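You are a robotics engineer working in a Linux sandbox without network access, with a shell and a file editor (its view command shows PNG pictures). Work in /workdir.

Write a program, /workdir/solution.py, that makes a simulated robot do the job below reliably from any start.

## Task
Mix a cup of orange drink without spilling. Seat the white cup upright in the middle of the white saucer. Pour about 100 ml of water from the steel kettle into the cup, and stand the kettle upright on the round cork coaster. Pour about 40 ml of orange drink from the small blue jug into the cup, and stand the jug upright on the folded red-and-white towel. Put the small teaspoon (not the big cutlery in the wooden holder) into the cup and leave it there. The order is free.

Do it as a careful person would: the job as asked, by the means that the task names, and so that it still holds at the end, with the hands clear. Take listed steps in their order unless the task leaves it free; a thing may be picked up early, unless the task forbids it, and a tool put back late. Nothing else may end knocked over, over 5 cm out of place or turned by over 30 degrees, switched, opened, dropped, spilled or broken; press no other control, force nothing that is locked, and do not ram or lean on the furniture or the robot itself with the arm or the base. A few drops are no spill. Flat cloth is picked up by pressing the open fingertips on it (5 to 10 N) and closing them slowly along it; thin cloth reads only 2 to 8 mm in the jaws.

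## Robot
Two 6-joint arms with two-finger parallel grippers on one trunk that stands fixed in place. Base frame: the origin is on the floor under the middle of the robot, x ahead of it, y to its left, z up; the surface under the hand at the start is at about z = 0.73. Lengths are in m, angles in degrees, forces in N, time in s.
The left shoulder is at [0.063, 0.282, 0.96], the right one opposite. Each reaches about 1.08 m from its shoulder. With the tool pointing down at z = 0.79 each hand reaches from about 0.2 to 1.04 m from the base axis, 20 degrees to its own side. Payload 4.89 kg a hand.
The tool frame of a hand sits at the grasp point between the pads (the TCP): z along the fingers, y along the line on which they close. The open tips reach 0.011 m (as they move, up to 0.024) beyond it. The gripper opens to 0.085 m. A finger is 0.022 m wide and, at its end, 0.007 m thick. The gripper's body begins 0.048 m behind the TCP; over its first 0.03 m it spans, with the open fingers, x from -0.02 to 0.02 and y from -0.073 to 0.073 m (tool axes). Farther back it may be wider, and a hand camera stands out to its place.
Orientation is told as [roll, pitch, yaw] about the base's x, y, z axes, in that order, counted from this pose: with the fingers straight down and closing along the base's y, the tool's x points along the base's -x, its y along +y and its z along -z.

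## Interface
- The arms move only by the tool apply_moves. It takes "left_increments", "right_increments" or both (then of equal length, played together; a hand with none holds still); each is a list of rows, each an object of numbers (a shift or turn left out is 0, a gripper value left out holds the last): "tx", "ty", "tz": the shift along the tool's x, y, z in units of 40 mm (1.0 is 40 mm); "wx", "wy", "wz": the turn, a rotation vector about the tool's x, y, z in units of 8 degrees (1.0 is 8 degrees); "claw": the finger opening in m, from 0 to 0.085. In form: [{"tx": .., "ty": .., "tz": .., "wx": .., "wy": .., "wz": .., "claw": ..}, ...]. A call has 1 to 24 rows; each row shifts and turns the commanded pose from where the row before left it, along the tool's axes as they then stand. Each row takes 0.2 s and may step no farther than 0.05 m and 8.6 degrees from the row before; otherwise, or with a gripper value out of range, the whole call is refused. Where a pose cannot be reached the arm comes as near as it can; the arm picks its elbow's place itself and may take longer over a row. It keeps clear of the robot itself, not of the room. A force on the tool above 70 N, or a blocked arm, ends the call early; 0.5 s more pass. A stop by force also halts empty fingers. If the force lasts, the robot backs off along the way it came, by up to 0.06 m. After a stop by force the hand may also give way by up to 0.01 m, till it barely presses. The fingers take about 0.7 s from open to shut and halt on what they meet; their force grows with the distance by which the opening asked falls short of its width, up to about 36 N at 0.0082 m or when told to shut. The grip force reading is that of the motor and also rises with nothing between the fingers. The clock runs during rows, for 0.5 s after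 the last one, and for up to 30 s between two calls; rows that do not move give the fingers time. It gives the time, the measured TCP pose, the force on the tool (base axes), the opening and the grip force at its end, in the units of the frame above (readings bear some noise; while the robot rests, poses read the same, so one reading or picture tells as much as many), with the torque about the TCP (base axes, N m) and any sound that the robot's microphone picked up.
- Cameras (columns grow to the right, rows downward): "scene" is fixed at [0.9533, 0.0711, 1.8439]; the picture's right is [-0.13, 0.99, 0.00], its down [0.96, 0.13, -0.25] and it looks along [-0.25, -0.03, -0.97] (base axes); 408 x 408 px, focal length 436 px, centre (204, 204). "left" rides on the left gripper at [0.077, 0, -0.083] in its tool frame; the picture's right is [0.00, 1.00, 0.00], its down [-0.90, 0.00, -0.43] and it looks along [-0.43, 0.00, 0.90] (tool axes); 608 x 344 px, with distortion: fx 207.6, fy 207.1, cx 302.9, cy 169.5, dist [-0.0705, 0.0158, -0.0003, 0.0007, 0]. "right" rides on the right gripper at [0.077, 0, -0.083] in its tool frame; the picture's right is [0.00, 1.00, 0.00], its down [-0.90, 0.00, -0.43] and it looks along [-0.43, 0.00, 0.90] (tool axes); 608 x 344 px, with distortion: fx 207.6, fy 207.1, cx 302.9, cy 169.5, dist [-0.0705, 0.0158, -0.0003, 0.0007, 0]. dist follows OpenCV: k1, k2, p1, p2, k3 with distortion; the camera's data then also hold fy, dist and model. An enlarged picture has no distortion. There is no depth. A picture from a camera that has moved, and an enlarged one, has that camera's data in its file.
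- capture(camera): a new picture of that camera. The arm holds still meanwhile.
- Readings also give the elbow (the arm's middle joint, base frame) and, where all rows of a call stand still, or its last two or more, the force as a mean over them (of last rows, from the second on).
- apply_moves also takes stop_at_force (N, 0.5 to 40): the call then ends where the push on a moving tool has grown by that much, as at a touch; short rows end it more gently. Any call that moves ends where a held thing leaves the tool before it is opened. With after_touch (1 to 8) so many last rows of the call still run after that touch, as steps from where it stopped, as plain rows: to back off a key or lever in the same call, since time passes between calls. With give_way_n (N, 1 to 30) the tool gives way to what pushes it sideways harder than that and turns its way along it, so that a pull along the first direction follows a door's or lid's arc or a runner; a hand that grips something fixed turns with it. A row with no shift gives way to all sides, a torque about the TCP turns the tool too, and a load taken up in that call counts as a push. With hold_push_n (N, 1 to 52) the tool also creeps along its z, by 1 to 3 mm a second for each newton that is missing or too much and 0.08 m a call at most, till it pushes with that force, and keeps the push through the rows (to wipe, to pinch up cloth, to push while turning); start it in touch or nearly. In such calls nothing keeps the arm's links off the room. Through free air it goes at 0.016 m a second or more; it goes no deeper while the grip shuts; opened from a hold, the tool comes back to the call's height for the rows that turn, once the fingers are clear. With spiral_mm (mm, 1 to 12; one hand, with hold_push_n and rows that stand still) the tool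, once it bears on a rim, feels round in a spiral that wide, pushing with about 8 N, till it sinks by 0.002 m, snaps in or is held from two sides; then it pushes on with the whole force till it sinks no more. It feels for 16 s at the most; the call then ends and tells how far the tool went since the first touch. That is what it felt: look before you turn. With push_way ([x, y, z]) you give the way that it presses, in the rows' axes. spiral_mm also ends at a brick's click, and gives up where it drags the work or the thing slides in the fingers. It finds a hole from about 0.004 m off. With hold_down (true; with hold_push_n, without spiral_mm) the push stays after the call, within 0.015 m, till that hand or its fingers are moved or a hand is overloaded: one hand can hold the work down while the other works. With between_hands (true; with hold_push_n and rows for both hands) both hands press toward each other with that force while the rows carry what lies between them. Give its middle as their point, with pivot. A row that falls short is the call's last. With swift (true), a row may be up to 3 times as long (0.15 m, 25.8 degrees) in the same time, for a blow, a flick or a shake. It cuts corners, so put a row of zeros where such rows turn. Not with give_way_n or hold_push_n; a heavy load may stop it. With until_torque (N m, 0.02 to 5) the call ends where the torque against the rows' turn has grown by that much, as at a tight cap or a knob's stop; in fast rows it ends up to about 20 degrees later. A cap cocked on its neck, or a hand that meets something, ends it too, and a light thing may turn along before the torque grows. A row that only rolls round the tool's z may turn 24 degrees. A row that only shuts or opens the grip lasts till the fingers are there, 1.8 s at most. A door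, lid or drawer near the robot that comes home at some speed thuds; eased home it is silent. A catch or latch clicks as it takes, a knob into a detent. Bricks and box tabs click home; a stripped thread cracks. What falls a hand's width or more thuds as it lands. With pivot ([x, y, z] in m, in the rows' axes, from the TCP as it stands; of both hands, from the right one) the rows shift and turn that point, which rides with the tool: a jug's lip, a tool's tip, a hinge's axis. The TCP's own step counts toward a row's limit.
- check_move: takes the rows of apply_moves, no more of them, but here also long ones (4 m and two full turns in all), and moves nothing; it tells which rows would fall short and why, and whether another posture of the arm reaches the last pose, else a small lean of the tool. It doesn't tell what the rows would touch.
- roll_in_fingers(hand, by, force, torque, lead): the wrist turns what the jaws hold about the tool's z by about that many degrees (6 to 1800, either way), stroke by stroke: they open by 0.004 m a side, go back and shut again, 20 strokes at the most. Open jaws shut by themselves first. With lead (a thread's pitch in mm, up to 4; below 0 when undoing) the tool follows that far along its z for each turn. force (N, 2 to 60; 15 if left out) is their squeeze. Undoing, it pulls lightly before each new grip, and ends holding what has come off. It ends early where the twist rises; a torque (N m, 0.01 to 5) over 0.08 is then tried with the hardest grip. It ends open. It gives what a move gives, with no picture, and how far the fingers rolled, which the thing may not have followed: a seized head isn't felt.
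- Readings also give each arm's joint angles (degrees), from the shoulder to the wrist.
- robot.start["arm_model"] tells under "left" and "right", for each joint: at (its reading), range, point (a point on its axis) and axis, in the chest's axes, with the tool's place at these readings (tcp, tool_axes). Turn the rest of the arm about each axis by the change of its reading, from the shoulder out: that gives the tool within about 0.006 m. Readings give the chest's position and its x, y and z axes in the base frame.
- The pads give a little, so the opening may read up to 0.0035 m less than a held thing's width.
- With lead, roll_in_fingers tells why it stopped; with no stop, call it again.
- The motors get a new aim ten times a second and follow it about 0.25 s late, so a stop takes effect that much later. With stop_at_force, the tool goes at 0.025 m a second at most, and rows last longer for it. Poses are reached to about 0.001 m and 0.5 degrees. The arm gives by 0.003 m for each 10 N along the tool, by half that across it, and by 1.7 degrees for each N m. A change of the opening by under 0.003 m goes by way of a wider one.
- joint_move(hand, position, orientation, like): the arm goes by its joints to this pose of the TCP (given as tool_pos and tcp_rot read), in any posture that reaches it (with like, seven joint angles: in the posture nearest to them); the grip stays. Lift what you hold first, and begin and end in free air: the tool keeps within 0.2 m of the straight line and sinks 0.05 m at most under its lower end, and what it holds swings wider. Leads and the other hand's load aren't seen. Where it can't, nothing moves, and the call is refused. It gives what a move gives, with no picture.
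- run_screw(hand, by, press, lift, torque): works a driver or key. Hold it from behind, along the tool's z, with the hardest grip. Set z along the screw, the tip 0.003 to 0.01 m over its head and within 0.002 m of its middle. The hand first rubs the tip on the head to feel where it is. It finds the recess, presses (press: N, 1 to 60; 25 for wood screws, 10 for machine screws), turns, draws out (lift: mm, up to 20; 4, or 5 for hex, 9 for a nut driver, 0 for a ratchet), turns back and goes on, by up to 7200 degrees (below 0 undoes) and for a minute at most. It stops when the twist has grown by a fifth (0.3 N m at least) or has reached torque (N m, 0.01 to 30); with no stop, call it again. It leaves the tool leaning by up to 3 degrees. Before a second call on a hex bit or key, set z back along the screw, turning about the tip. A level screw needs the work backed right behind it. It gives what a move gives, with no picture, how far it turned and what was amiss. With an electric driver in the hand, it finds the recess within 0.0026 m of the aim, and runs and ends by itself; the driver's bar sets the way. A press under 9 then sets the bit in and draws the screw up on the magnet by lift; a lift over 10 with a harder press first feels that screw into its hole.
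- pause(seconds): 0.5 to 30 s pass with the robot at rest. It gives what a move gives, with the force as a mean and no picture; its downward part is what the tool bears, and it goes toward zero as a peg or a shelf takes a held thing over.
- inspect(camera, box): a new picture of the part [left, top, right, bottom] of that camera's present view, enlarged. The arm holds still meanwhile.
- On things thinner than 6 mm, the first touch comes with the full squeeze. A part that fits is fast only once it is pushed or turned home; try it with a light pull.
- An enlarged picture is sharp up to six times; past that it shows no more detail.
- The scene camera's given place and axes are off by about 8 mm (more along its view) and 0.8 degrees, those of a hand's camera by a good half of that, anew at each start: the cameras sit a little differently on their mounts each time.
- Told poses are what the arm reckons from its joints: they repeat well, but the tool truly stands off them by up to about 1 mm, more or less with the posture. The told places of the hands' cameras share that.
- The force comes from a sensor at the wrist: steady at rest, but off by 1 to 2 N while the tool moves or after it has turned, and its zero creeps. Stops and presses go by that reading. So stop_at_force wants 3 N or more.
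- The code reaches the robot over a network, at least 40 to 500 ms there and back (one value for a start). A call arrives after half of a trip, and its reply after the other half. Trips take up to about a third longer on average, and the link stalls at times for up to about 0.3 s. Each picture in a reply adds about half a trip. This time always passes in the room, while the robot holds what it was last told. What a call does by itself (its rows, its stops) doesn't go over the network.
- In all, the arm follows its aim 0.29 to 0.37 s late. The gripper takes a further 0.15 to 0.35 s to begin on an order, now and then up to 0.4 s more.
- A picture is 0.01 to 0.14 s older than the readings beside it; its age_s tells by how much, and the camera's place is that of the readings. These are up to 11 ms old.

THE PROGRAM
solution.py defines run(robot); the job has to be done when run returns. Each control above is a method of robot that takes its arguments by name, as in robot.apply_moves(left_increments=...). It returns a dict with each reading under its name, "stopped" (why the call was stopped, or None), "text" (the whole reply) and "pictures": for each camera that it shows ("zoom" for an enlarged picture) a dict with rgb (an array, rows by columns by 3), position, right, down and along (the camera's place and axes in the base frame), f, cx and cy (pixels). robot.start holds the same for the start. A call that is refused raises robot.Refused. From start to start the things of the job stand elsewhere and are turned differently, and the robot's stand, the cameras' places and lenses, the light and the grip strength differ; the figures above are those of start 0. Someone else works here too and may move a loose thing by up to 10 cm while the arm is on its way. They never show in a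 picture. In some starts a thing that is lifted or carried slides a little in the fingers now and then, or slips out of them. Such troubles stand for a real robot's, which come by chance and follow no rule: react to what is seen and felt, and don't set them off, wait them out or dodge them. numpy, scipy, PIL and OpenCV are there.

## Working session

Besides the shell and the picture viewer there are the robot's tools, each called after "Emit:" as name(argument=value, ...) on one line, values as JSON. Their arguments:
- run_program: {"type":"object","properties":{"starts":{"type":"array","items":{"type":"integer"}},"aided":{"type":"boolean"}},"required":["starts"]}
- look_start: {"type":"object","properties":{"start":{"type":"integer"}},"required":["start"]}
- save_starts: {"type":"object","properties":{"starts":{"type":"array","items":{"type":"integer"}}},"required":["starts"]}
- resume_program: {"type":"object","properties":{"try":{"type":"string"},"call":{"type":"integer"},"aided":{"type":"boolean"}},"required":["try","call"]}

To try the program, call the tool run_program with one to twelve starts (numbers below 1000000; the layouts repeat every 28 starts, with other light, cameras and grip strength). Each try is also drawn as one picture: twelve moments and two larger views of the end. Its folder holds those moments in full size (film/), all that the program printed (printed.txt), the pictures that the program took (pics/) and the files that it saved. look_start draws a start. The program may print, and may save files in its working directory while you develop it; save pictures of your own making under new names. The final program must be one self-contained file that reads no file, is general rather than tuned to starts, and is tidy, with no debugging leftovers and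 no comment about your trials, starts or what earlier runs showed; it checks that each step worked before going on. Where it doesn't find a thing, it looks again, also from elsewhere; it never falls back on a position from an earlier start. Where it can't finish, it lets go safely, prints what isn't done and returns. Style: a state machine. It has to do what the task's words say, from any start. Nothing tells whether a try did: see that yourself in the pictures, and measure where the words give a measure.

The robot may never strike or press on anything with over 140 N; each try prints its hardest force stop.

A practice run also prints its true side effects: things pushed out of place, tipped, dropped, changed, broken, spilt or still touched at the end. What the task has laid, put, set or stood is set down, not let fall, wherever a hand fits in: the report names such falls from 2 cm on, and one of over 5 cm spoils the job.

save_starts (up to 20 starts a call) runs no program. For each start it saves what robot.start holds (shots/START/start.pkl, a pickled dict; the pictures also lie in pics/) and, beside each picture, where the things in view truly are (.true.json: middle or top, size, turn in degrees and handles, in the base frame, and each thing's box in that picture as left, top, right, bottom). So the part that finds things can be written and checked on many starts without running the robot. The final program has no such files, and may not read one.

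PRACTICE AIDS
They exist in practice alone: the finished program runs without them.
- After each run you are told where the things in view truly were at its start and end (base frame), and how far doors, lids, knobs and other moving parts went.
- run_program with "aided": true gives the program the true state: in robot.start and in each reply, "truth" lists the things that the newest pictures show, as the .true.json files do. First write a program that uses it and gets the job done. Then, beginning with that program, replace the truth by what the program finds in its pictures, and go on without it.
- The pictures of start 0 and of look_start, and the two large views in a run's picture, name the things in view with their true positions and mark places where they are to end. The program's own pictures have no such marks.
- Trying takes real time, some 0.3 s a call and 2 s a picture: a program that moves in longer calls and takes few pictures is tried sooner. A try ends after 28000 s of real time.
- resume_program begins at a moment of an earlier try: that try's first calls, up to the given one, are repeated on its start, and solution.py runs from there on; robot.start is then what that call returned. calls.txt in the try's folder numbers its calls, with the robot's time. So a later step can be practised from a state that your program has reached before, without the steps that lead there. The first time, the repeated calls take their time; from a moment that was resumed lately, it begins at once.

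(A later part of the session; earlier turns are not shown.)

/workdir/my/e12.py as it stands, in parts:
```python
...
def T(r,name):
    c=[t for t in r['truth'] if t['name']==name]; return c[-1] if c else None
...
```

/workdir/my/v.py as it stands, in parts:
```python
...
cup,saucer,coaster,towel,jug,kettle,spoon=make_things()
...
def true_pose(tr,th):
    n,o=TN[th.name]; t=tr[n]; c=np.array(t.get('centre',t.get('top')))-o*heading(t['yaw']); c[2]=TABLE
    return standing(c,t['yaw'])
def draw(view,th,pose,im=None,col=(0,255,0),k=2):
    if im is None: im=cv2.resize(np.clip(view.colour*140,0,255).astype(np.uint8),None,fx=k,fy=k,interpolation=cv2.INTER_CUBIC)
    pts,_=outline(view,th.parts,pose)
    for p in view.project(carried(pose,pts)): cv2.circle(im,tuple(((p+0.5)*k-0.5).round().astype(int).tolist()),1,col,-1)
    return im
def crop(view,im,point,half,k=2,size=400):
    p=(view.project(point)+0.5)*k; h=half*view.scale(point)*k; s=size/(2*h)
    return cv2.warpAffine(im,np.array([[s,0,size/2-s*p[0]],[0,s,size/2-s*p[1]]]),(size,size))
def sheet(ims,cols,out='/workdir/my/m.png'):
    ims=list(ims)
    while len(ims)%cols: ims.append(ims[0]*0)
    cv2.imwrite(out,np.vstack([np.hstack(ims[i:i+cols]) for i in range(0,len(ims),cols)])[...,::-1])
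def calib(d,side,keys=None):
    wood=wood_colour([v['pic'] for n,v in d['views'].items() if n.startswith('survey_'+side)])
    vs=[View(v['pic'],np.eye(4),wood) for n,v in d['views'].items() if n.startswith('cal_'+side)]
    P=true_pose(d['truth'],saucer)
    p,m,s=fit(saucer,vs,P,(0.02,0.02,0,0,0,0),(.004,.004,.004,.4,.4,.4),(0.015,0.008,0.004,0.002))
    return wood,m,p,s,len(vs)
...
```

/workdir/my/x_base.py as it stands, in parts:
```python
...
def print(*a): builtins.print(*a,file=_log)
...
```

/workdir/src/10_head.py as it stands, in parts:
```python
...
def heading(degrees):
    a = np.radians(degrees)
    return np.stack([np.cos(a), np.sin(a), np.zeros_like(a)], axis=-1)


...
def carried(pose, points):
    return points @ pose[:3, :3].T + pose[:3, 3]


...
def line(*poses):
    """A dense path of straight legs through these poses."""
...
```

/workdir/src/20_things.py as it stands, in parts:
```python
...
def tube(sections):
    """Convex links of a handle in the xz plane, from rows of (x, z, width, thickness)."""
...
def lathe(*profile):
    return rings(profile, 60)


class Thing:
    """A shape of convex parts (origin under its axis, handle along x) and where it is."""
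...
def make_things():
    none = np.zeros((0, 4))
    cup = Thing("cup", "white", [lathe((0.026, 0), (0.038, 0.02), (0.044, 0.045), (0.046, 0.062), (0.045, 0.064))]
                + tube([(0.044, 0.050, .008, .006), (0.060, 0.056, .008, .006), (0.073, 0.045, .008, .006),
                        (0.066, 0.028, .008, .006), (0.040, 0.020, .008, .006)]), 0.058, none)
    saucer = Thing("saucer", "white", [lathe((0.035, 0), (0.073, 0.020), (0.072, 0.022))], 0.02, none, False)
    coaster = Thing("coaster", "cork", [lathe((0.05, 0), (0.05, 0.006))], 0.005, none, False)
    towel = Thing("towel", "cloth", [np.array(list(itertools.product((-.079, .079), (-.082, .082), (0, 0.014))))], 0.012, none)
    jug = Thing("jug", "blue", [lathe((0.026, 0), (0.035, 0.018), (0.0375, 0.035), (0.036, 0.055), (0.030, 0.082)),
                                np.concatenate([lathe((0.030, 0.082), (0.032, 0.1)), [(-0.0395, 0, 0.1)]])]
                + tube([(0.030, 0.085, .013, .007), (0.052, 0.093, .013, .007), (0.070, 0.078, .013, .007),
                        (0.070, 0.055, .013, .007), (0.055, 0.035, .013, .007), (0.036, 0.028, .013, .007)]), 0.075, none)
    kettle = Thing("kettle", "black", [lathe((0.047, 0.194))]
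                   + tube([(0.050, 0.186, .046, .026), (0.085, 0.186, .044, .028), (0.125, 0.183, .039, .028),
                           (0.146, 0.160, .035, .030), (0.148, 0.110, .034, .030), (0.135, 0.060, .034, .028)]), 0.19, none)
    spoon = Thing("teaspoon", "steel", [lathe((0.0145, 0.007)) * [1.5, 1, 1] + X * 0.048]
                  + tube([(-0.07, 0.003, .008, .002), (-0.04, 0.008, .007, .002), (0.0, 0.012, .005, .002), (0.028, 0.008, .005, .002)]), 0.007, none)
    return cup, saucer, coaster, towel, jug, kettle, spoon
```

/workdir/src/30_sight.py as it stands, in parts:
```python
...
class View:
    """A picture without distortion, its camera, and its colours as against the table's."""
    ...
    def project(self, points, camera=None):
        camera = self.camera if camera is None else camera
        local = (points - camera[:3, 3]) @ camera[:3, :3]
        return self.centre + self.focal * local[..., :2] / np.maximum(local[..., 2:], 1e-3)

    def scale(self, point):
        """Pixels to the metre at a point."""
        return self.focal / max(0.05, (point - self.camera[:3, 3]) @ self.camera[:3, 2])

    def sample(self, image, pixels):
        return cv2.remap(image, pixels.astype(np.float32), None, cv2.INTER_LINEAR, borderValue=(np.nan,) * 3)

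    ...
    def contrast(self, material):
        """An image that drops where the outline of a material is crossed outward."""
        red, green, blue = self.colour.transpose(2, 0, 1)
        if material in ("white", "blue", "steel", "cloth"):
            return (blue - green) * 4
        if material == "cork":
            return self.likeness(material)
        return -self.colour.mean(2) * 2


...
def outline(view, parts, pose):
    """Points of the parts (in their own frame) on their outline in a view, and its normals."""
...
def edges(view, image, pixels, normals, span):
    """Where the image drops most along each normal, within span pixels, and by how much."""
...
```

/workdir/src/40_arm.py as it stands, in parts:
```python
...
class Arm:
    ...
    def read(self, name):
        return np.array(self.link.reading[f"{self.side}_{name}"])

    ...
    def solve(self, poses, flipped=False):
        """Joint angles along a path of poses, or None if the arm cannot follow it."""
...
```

View /workdir/my/m.png

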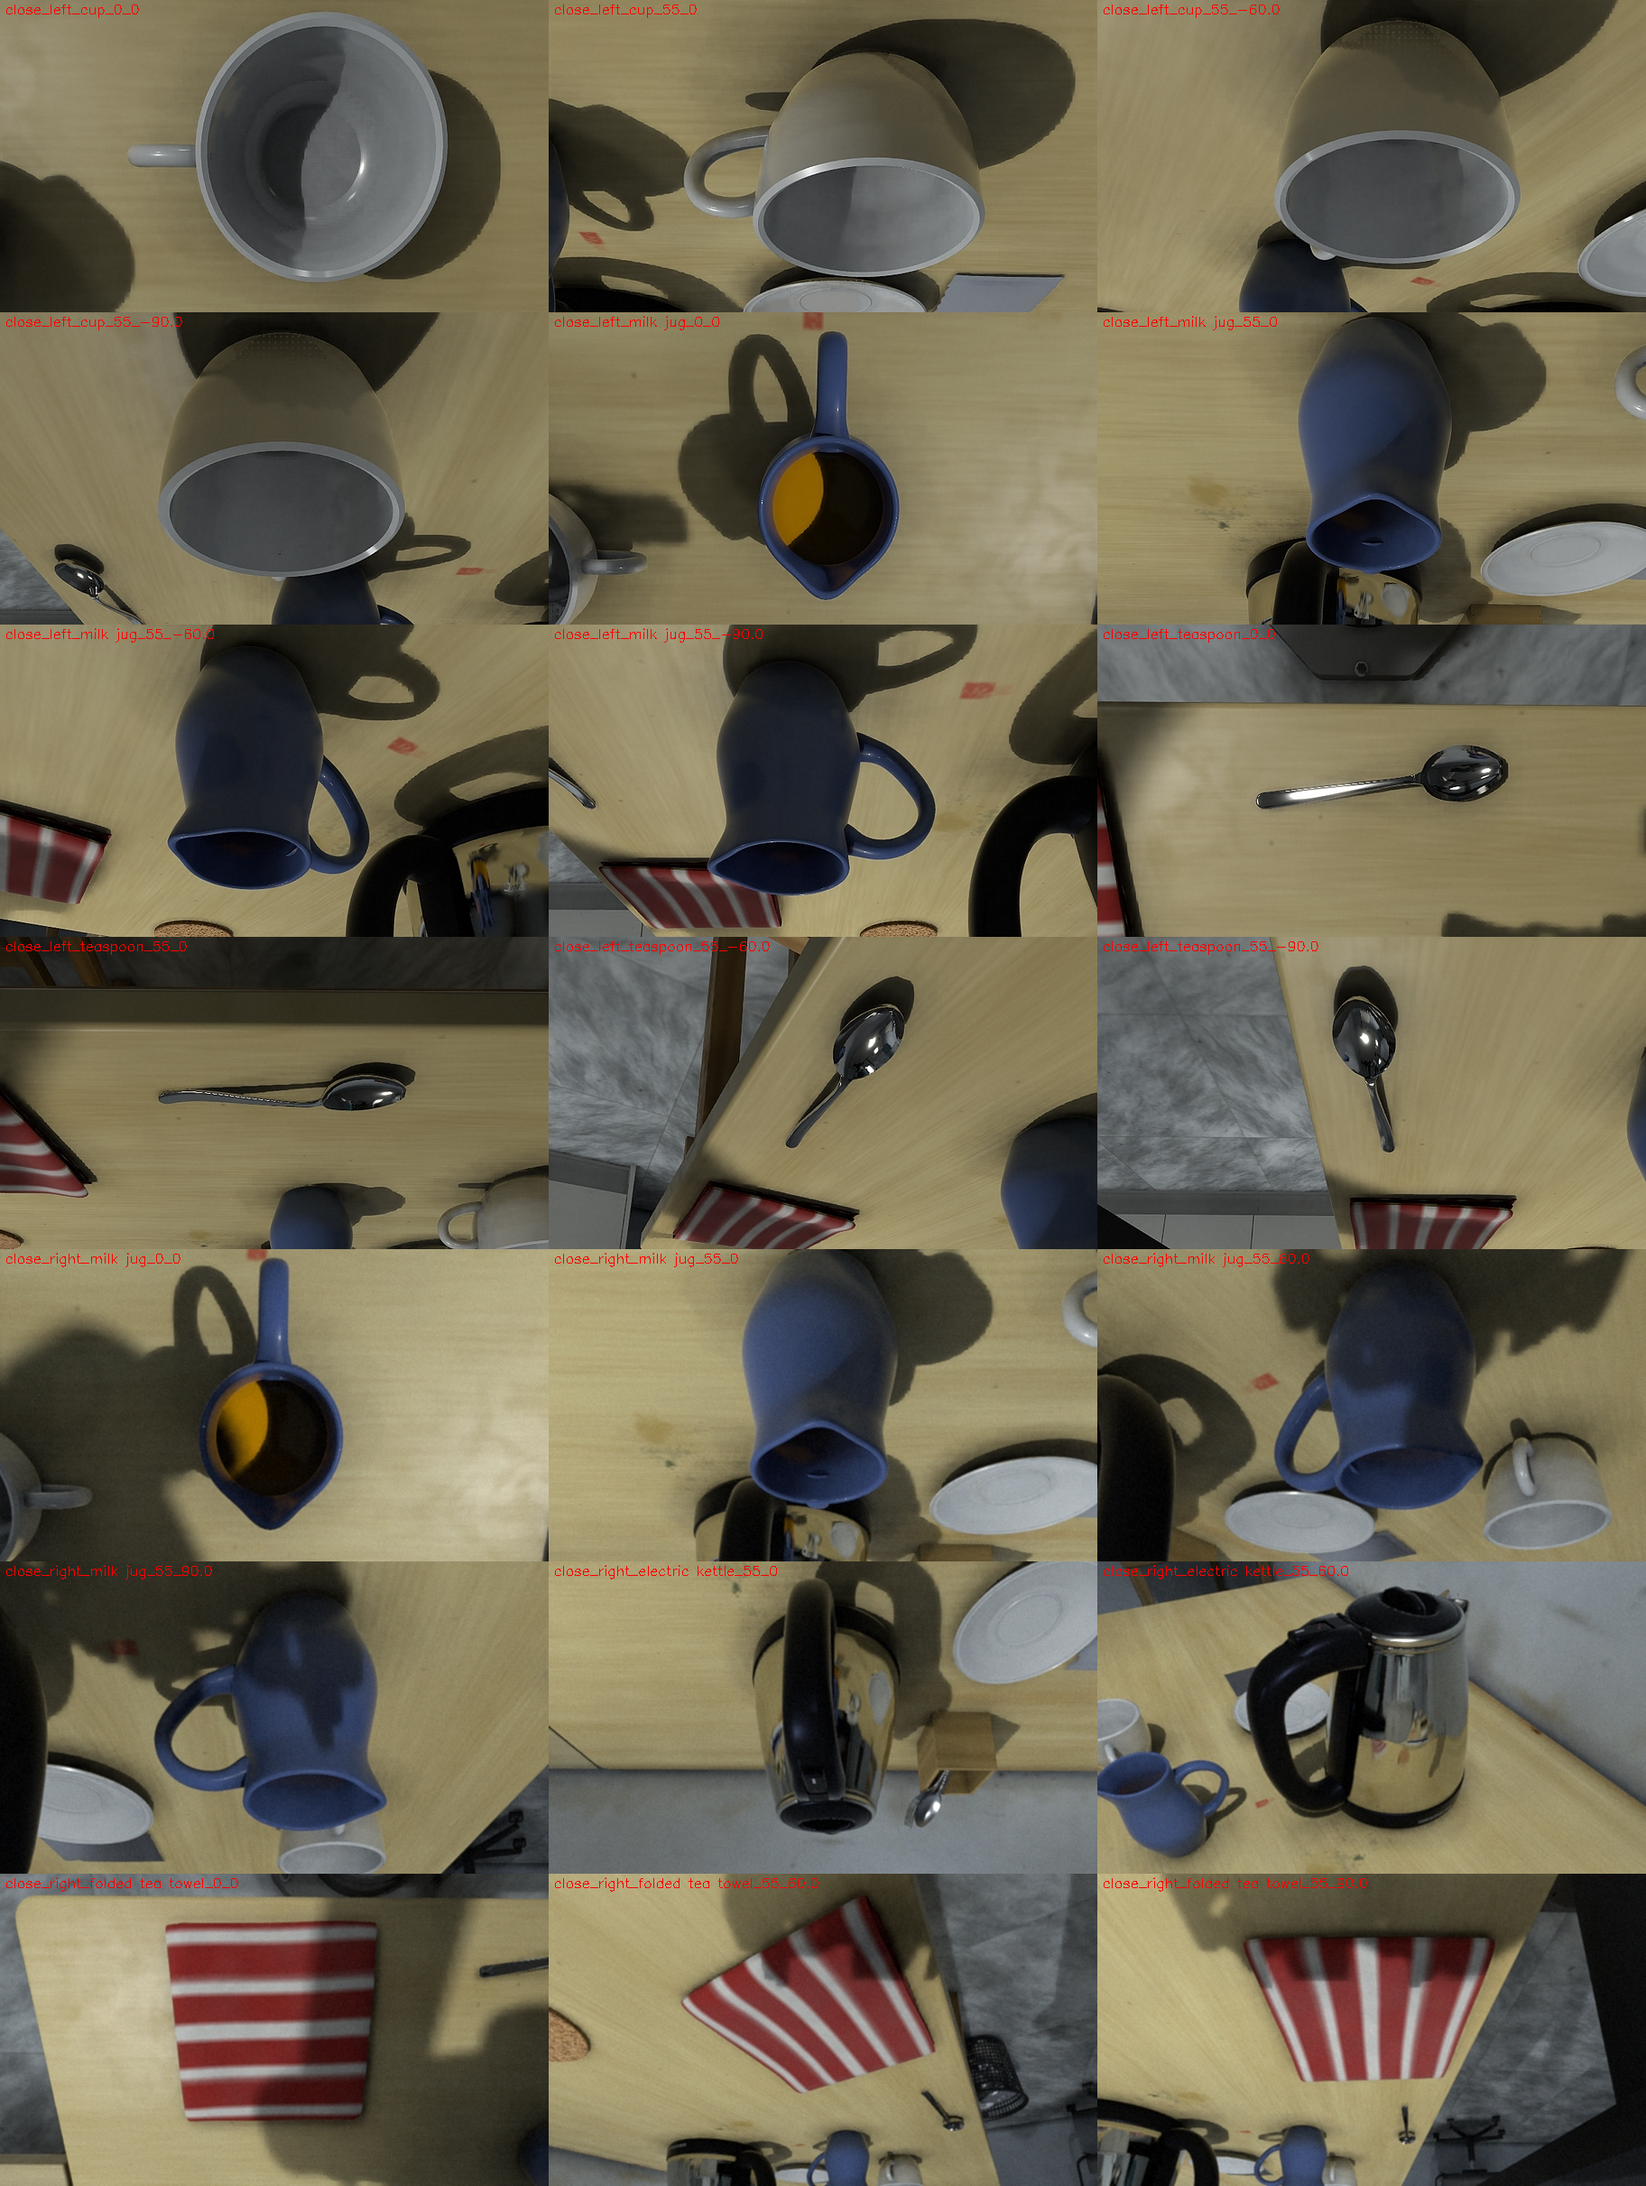

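```bash
cd /workdir && cat >> my/v.py <<'E'
def rectify(view,pose,e1,e2,r1,r2,res=0.00025,grid=0.01,origin=(0,0,0),gain=140,gamma=1.0):
    a=np.arange(r1[0],r1[1],res); b=np.arange(r2[1],r2[0],-res); A,B=np.meshgrid(a,b)
    P=carried(pose,(np.array(origin)+A[...,None]*e1+B[...,None]*e2).reshape(-1,3)).reshape(*A.shape,3)
    im=np.clip(np.nan_to_num(view.sample(view.colour,view.project(P)))**gamma*gain,0,255).astype(np.uint8); ov=im.copy()
    for g in np.arange(math.ceil(r1[0]/grid),r1[1]/grid):
        x=int(round((g*grid-r1[0])/res)); cv2.line(ov,(x,0),(x,len(b)),(0,255,0),1); cv2.putText(im,str(int(g*grid*1000)),(x+2,12),0,0.35,(255,255,0),1)
    for g in np.arange(math.ceil(r2[0]/grid),r2[1]/grid):
        y=int(round((r2[1]-g*grid)/res)); cv2.line(ov,(0,y),(len(a),y),(0,255,0),1); cv2.putText(im,str(int(g*grid*1000)),(2,y-2),0,0.35,(255,255,0),1)
    return cv2.addWeighted(im,0.75,ov,0.25,0)
def hcat(ims):
    H=max(i.shape[0] for i in ims); return np.hstack([np.pad(i,((0,H-i.shape[0]),(0,0),(0,0))) for i in ims])
def vcat(ims):
    W=max(i.shape[1] for i in ims); return np.vstack([np.pad(i,((0,0),(0,W-i.shape[1]),(0,0))) for i in ims])
def save(im,out='/workdir/my/m.png'): cv2.imwrite(out,im[...,::-1])
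def load(f):
    d=pickle.load(open(f,'rb')); C={s:calib(d,s) for s in ('left','right')}
    return d,{n:View(v['pic'],C[v['side']][1],C[v['side']][0]) for n,v in d['views'].items()}
E
cat > my/t.py <<'E'
exec(open('my/v.py').read())
d,V=load('runs/015_start20/data.pkl'); tr=d['truth']
cv=[V[n] for n in V if n.startswith('close_left_cup')]
P=true_pose(tr,cup)
# rim radius and height from all four views
best=[]
for R in np.arange(0.045,0.0472,0.0002):
    th=Thing('c','white',[lathe((R,0.064))],0,None)
    p,m,s=fit(th,cv,P,(.02,.02,.02,0,0,0),spans=(0.006,0.003,0.002))
    r=[]
    for v in cv:
        pts,n=outline(v,th.parts,p); px=v.project(carried(p,pts)); f,dr=edges(v,v.contrast('white'),px,n,4); r.append(np.median(((f-px)*n).sum(1)[dr>0.1])/v.scale(p[:3,3])*1000)
    print(round(R,4),(p-P)[:3,3]*1000,round(s,2),np.array(r))
th=Thing('c','white',[lathe((0.046,0.064))],0,None); p,m,s=fit(th,cv,P,(.02,.02,0,0,0,0))
P=p
ims=[rectify(cv[0],P,X,Y,(-.055,.085),(-.055,.055),0.0002,origin=(0,0,0.064)),rectify(cv[0],P,X,Y,(-.055,.055),(-.055,.055),0.0002,origin=(0,0,0.005))]
ims2=[rectify(cv[1],P,X,Z,(-.055,.085),(-.025,.1),0.0002),rectify(cv[3],P,Y,Z,(-.055,.055),(-.025,.1),0.0002)]
save(vcat([hcat(ims),hcat(ims2)]))
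E
python3 my/t.py
```

```text
0.045 [ 0.12 -0.24  0.63] 0.5 [0.89 0.85 0.93 1.15]
0.0452 [ 0.18 -0.47  0.66] 0.54 [1.44 0.77 0.84 0.92]
0.0454 [ 0.24 -0.68  0.72] 0.62 [1.28 0.63 0.73 0.81]
0.0456 [ 0.28 -0.94  0.8 ] 0.78 [0.96 0.46 0.6  0.74]
0.0458 [ 0.32 -1.33  0.97] 0.88 [0.6  0.36 0.63 0.56]
0.046 [ 0.5  -1.56  1.04] 0.96 [0.34 0.23 0.56 0.42]
0.0462 [ 0.74 -1.59  1.  ] 0.96 [0.14 0.16 0.4  0.37]
0.0464 [ 0.83 -1.6   0.92] 0.97 [-0.1  -0.01  0.28  0.32]
0.0466 [ 0.85 -1.56  0.92] 0.97 [-0.37 -0.19  0.19  0.17]
0.0468 [ 0.91 -1.98  0.73] 0.95 [-0.57 -0.29  0.09  0.12]
0.047 [ 0.99 -2.24  0.64] 0.8 [-0.84 -0.35  0.    0.06]
0.0472 [ 1.21 -2.4   0.54] 0.73 [-1.06 -0.41 -0.1  -0.  ]
```

View /workdir/my/m.png

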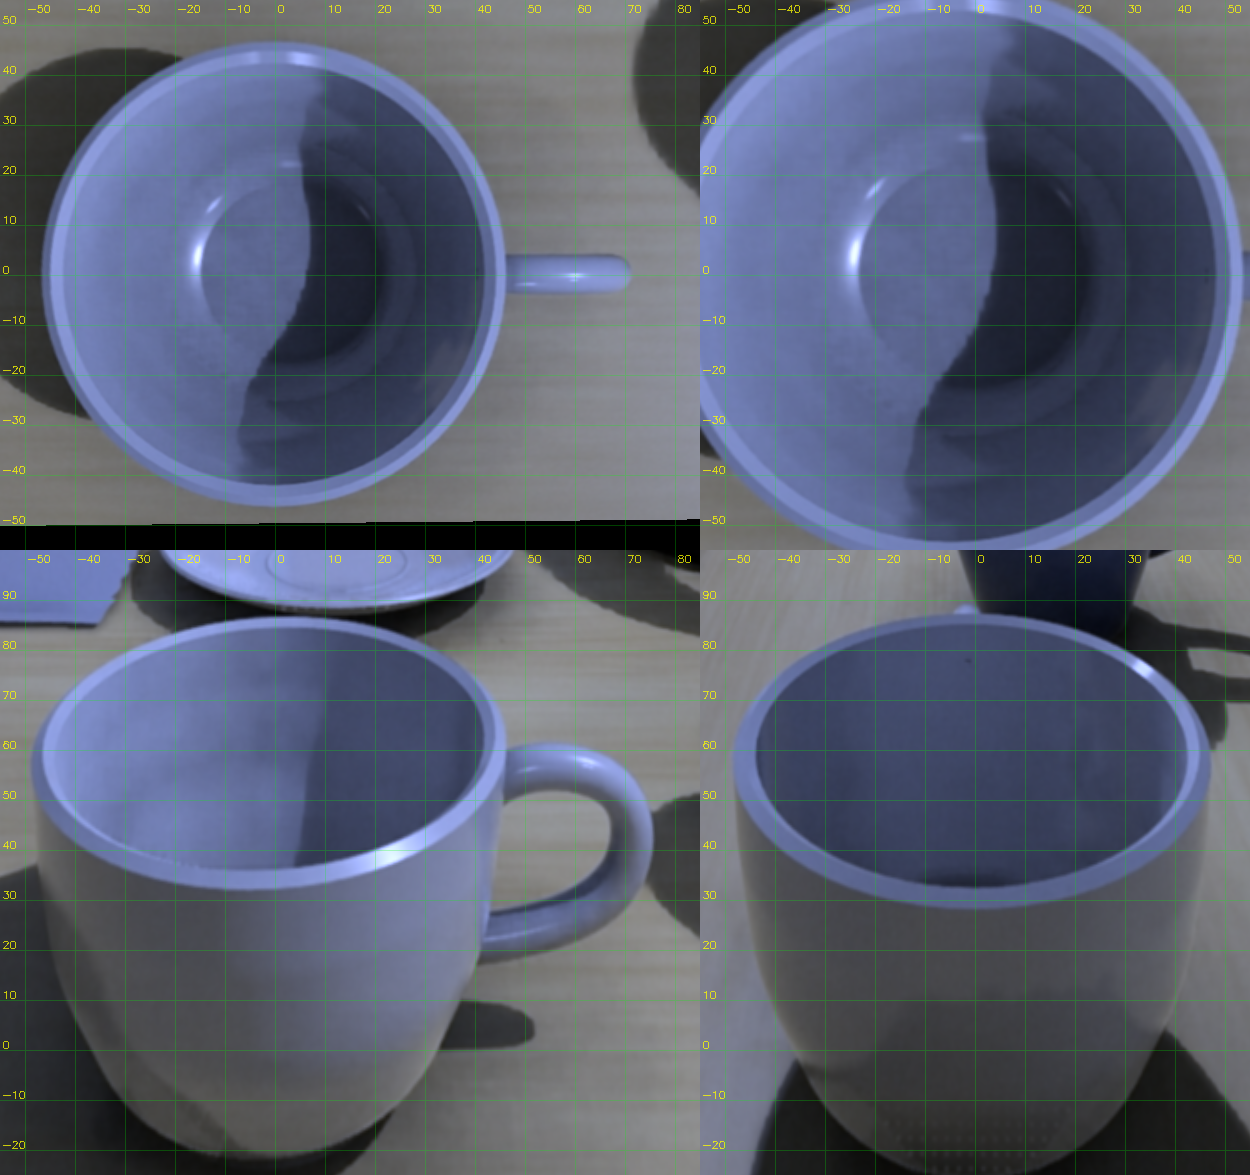

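```bash
cd /workdir && cat > my/t.py <<'E'
exec(open('my/v.py').read())
d,V=load('runs/015_start20/data.pkl'); tr=d['truth']
cv=[V[n] for n in V if n.startswith('close_left_cup')]
P=true_pose(tr,cup)
th=Thing('c','white',[lathe((0.0462,0.0625),(0.0445,0.064))],0,None)
ps=[fit(th,[v],P,(.02,.02,.002,0,0,0),spans=(0.006,0.003,0.002))[0] for v in cv]
for p in ps: print((p-P)[:3,3]*1000)
zs=np.array([0,0.004,0.010,0.02,0.03,0.04,0.05,0.0625]); rs=np.array([0.026,0.029,0.033,0.038,0.0415,0.044,0.0452,0.0462])
def absedge(v,px,n,span):
    steps=np.arange(-span-1,span+1.01,0.5); pr=v.sample(v.colour,px[:,None]+steps[:,None]*n[:,None])
    lg=np.log(pr+0.02); g=np.abs(lg[:,4:]-lg[:,:-4]).sum(2); g=np.nan_to_num(g); k=g.argmax(1); return px+steps[k+2][:,None]*n,g.max(1)
for span in (8,5,3,3):
    M=[]
    for v,p in list(zip(cv,ps))[1:]:
        pts,n=outline(v,[lathe(*zip(rs,zs))],p); k=pts[:,2]<0.058; pts,n=pts[k],n[k]
        f,g=absedge(v,v.project(carried(p,pts)),n,span); M.append((v,p,f[g>0.08],n[g>0.08]))
    def res(r):
        out=[]
        for v,p,f,n in M:
            px=v.project(carried(p,lathe(*zip(np.append(r,0.0462),zs)))); out.append(((px@n.T).max(0)-(f*n).sum(1))/v.scale(p[:3,3])*1000)
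        return np.concatenate(out+[0.3*(r-rs[:-1])*1000])
    s=least_squares(res,rs[:-1],loss='cauchy',f_scale=0.4,x_scale=0.001,diff_step=0.003); rs[:-1]=s.x; print(rs*1000,np.median(np.abs(s.fun)))
ims=[]
for (v,p,f,n) in M:
    im=draw(v,Thing('c','white',[lathe(*zip(rs,zs))],0,None),p)
    for q in f: cv2.circle(im,tuple(((q+.5)*2).astype(int).tolist()),2,(255,0,0),-1)
    ims.append(crop(v,im,p[:3,3]+Z*0.032,0.065,size=600))
sheet(ims,3)
# radial intensity profile from above
v=cv[0]; p=ps[0]; print(np.linalg.inv(p)@v.camera)
for z in (0.005,):
  for r in np.arange(0.018,0.058,0.001):
    val=v.sample(v.light,v.project(carried(p,heading(np.arange(-25,25,1.0))*r+Z*z))[None]).mean(); val2=v.sample(v.light,v.project(carried(p,heading(np.arange(-25,25,1.0)+180)*r+Z*z))[None]).mean(); print(round(r*1000),round(float(val),2),round(float(val2),2),end=' | ')
E
python3 my/t.py
```

```text
[ 0.87 -1.69  2.92]
[ 0.6  -1.48  2.52]
[ 0.  -1.   2.6]
[-0.36 -0.82  2.58]
[25.33 29.78 34.85 39.33 42.08 44.07 45.16 46.2 ] 0.19555670189010638
[25.33 29.9  35.03 39.27 42.29 43.88 45.15 46.2 ] 0.19661151780055372
[25.33 29.97 35.05 39.26 42.52 44.03 45.12 46.2 ] 0.18783319817068597
[25.33 30.02 35.04 39.26 42.53 43.83 45.15 46.2 ] 0.18840932656573692
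[[-1.   -0.01 -0.01  0.02]
 [-0.01  0.94  0.34  0.  ]
 [ 0.    0.34 -0.94  0.29]
 [ 0.    0.    0.    1.  ]]
18 -1.34 -0.21 | 19 -1.37 -0.21 | 20 -1.41 -0.21 | 21 -1.44 -0.21 | 22 -1.42 -0.16 | 23 -1.27 0.14 | 24 -1.15 0.26 | 25 -1.03 0.16 | 26 -0.93 0.04 | 27 -0.89 -0.03 | 28 -0.89 -0.07 | 29 -0.87 -0.09 | 30 -0.88 -0.1 | 31 -0.95 -0.11 | 32 -0.98 -0.11 | 33 -0.96 -0.11 | 34 -0.93 -0.11 | 35 -0.9 -0.1 | 36 -0.88 -0.1 | 37 -0.87 -0.09 | 38 -0.87 -0.09 | 39 -0.86 -0.08 | 40 -0.84 -0.08 | 41 -0.82 -0.07 | 42 -0.78 -0.07 | 43 -0.76 -0.07 | 44 -0.75 -0.07 | 45 -0.71 -0.06 | 46 -0.68 -0.05 | 47 -0.67 -0.04 | 48 -0.47 -0.03 | 49 -0.22 -0.01 | 50 -0.21 0.0 | 51 -0.03 0.01 | 52 0.15 0.03 | 53 0.12 0.04 | 54 -0.12 0.04 | 55 -0.18 0.04 | 56 -0.17 0.04 | 57 -0.15 0.12 | 58 -0.13 0.18 | 
```

View /workdir/my/m.png

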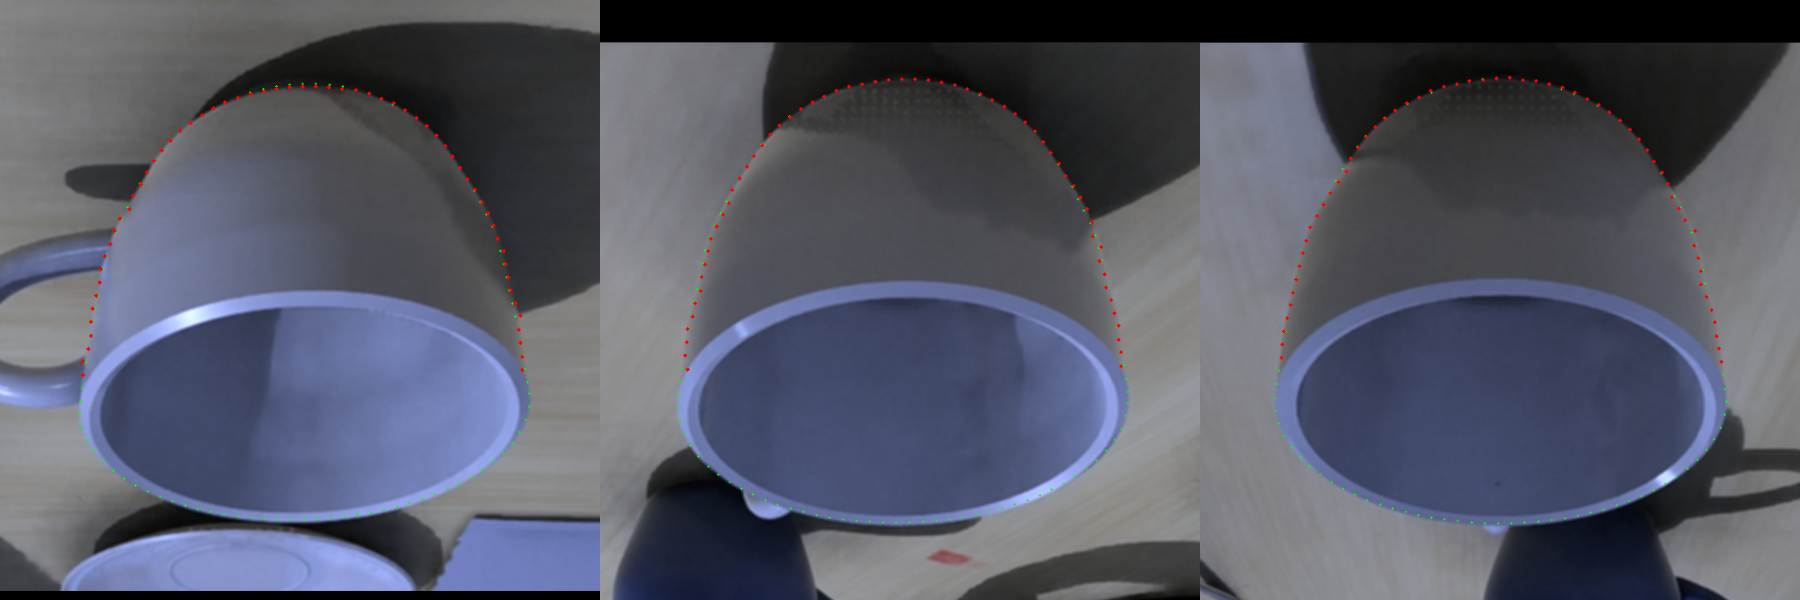

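```bash
cd /workdir && sed -i 's/lathe((0.035, 0), (0.073, 0.020), (0.072, 0.022))/lathe((0.035, 0), (0.0733, 0.020), (0.072, 0.022))/' src/20_things.py && cat > my/t.py <<'E'
exec(open('my/v.py').read())
d,V=load('runs/015_start20/data.pkl'); tr=d['truth']
J=true_pose(tr,jug); S=true_pose(tr,spoon); K=true_pose(tr,kettle)
r=0.00027
a=[rectify(V['close_left_milk jug_0_0'],J,X,Y,(-.055,.085),(-.05,.05),r,origin=(0,0,0.1)),rectify(V['close_left_milk jug_55_-90.0'],J,X,Z,(-.055,.085),(-.02,.125),r,gamma=0.7),rectify(V['close_right_milk jug_55_90.0'],J,X,Z,(-.055,.085),(-.02,.125),r,gamma=0.7)]
b=[rectify(V['close_left_teaspoon_0_0'],S,X,Y,(-.08,.08),(-.025,.025),0.0002,origin=(0,0,0.007)),rectify(V['close_left_teaspoon_55_0'],S,X,Z,(-.08,.08),(-.02,.03),0.0002)]
save(vcat([hcat(a),hcat(b)]))
E
python3 my/t.py; ls runs/004_start24 runs/003_start17
```

```text
runs/003_start17:
c_side_z.pkl
c_top_z.pkl
calls.txt
film
film.png
j_side_z.pkl
j_top_z.pkl
k_side.pkl
k_side_z.pkl
k_top.pkl
k_top_z.pkl
pics
printed.txt
s_side_z.pkl
scene_z.pkl
solution.py
t_top_z.pkl

runs/004_start24:
calls.txt
film
film.png
pics
printed.txt
solution.py
```

View /workdir/my/m.png

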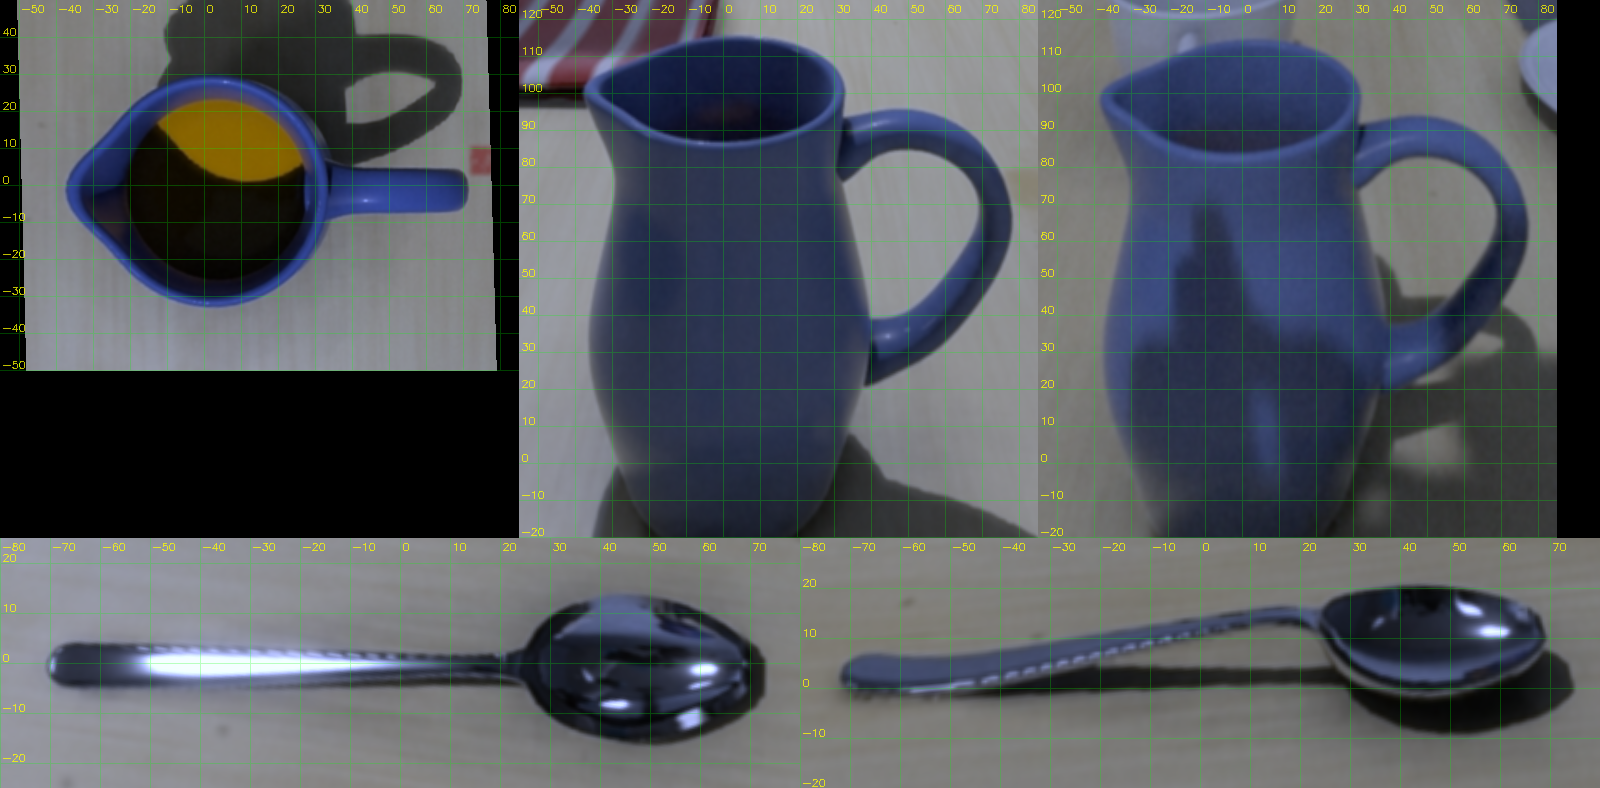

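```bash
cd /workdir && cat > my/t.py <<'E'
exec(open('my/v.py').read())
r=0.0005
d,V=load('runs/015_start20/data.pkl'); K=true_pose(d['truth'],kettle)
a=[rectify(V['close_right_electric kettle_55_60.0'],K,X,Z,(-.1,.18),(-.02,.23),r,gamma=0.5)]
b=[]
for f in ('013_start10','014_start3','014_start36'):
    d,V=load(f'runs/{f}/data.pkl'); K=true_pose(d['truth'],kettle)
    if len(a)<3: a.append(rectify(V['look_electric kettle'],K,X,Z,(-.1,.18),(-.02,.23),r,gamma=0.5))
    b.append(rectify(V['look_electric kettle'],K,X,Y,(-.1,.18),(-.08,.08),r,origin=(0,0,0.19),gamma=0.5))
save(vcat([hcat(a),hcat(b)]))
E
python3 my/t.py
```

```text
(no output)
```

View /workdir/my/m.png

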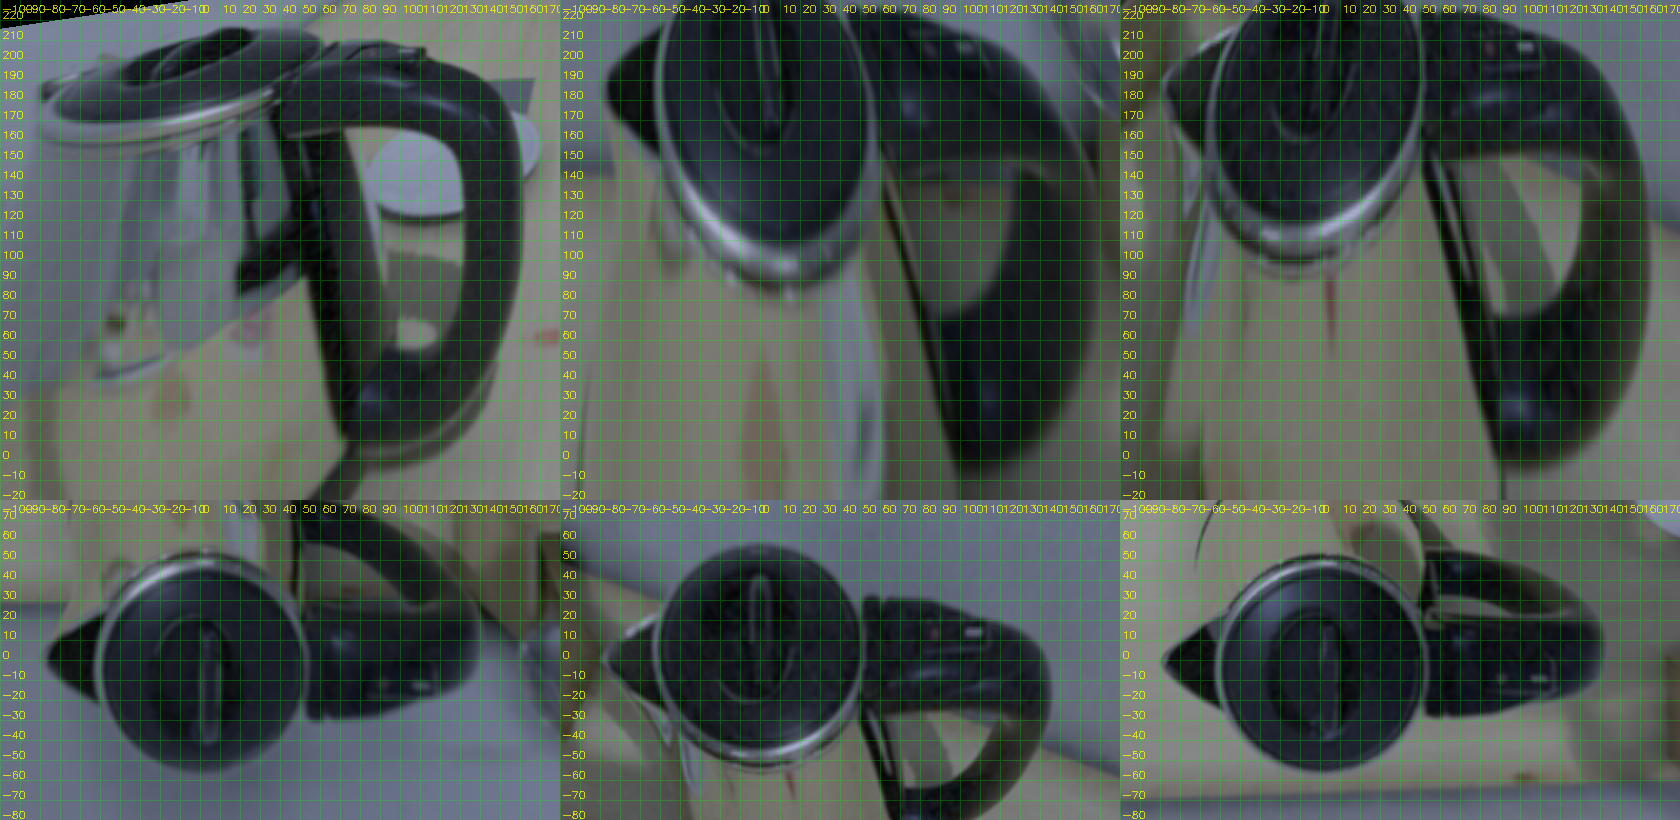

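```bash
cd /workdir && python3 - <<'E'
s=open('src/30_sight.py').read()
s=s.replace("return -self.colour.mean(2) * 2","return -np.log(self.colour.mean(2) + 0.1)")
open('src/30_sight.py','w').write(s)
E
cat > my/t.py <<'E'
exec(open('my/v.py').read())
D=[load(f) for f in sorted(glob.glob('runs/01[345]_*/data.pkl'))]
def shape_fit(name,material,build,th0,keys,thing,sig):
    th=np.array(th0,float); obs=[]
    for d,V in D:
        vs=[V[n] for n in V if any(k in n for k in keys)]
        P=true_pose(d['truth'],thing)
        obs+=[(v,P) for v in vs]
    for span in (0.006,0.004,0.003,0.002):
        parts=build(th); M=[]
        for v,P in obs:
            img=v.contrast(material); allp,_=outline(v,parts,P)
            for k,part in enumerate(parts):
                pts,n=outline(v,[part],P)
                if not len(pts) or not len(allp): continue
                keep=np.array([(np.abs(allp-p).sum(1)<1e-9).any() for p in pts]); pts,n=pts[keep],n[keep]
                if not len(pts): continue
                f,dr=edges(v,img,v.project(carried(P,pts)),n,max(2,span*v.scale(P[:3,3]))); ok=dr>0.12
                if ok.any(): M.append((v,P,k,f[ok]))
        def res(x):
            parts=build(np.array(th0)+x*sig); out=[x*0.7]
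            for v,P,k,f in M:
                h=cv2.convexHull(v.project(carried(P,parts[k])).astype(np.float32))
                out.append(np.array([cv2.pointPolygonTest(h,(float(a),float(b)),True) for a,b in f])/v.scale(P[:3,3]+Z*0.1)*1000)
            return np.concatenate(out)
        x=(th-th0)/sig
        for it in range(3):
            r=res(x); Jm=np.column_stack([(res(x+0.1*e)-r)/0.1 for e in np.eye(len(x))]); w=1/(1+(r/1.0)**2); w[:len(x)]=1
            x=x-np.linalg.solve(Jm.T@(Jm*w[:,None]),Jm.T@(w*r))
        th=np.array(th0)+x*sig; print(name,span,len(r),np.median(np.abs(r)).round(2))
    print(np.array2string(th*1000,precision=1)); return th
H0=[(0.056,0.182,.046,.026),(0.085,0.186,.044,.028),(0.115,0.182,.040,.028),(0.135,0.170,.037,.029),(0.145,0.150,.035,.030),(0.146,0.115,.034,.030),(0.142,0.08,.034,.03),(0.13,0.05,.034,.03),(0.112,0.03,.034,.03),(0.09,0.025,.034,.03)]
def bk(t): return [p+X*t[0] for p in [lathe((t[1],t[2]),(t[3],t[4]))]+tube(t[5:].reshape(-1,4))]
t=shape_fit('kettle','black',bk,[0,0.050,0.186,0.035,0.197]+list(np.ravel(H0)),['look_electric','close_right_electric'],kettle,0.002)
print((t[5:].reshape(-1,4)*1000).round(1))
kettle.parts=bk(t)
ims=[]
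for d,V in D:
    for n in V:
        if 'kettle' in n:
            P=true_pose(d['truth'],kettle); ims.append(crop(V[n],draw(V[n],kettle,P),carried(P,np.array([0.04,0,0.13])),0.15))
sheet(ims,4)
E
time python3 my/t.py
```

```text
kettle 0.006 3467 1.58
kettle 0.004 3382 1.08
kettle 0.003 3349 0.84
kettle 0.002 3335 0.79
[  1.3  53.8 190.   32.9 201.5  51.9 186.8  48.1  33.9  84.1 190.   43.4  36.6 116.7 184.3  38.1  32.4 135.3 172.9  37.4  26.7 144.4 152.2  34.1
  27.1 145.9 114.9  33.1  27.6 142.2  82.2  33.6  30.  129.8  55.   32.1  31.1 109.7  36.1  31.3  35.4  87.4  34.2  32.9  31.1]
[[ 51.9 186.8  48.1  33.9]
 [ 84.1 190.   43.4  36.6]
 [116.7 184.3  38.1  32.4]
 [135.3 172.9  37.4  26.7]
 [144.4 152.2  34.1  27.1]
 [145.9 114.9  33.1  27.6]
 [142.2  82.2  33.6  30. ]
 [129.8  55.   32.1  31.1]
 [109.7  36.1  31.3  35.4]
 [ 87.4  34.2  32.9  31.1]]
real	0m20.442s
user	0m13.430s
sys	0m8.405s
```

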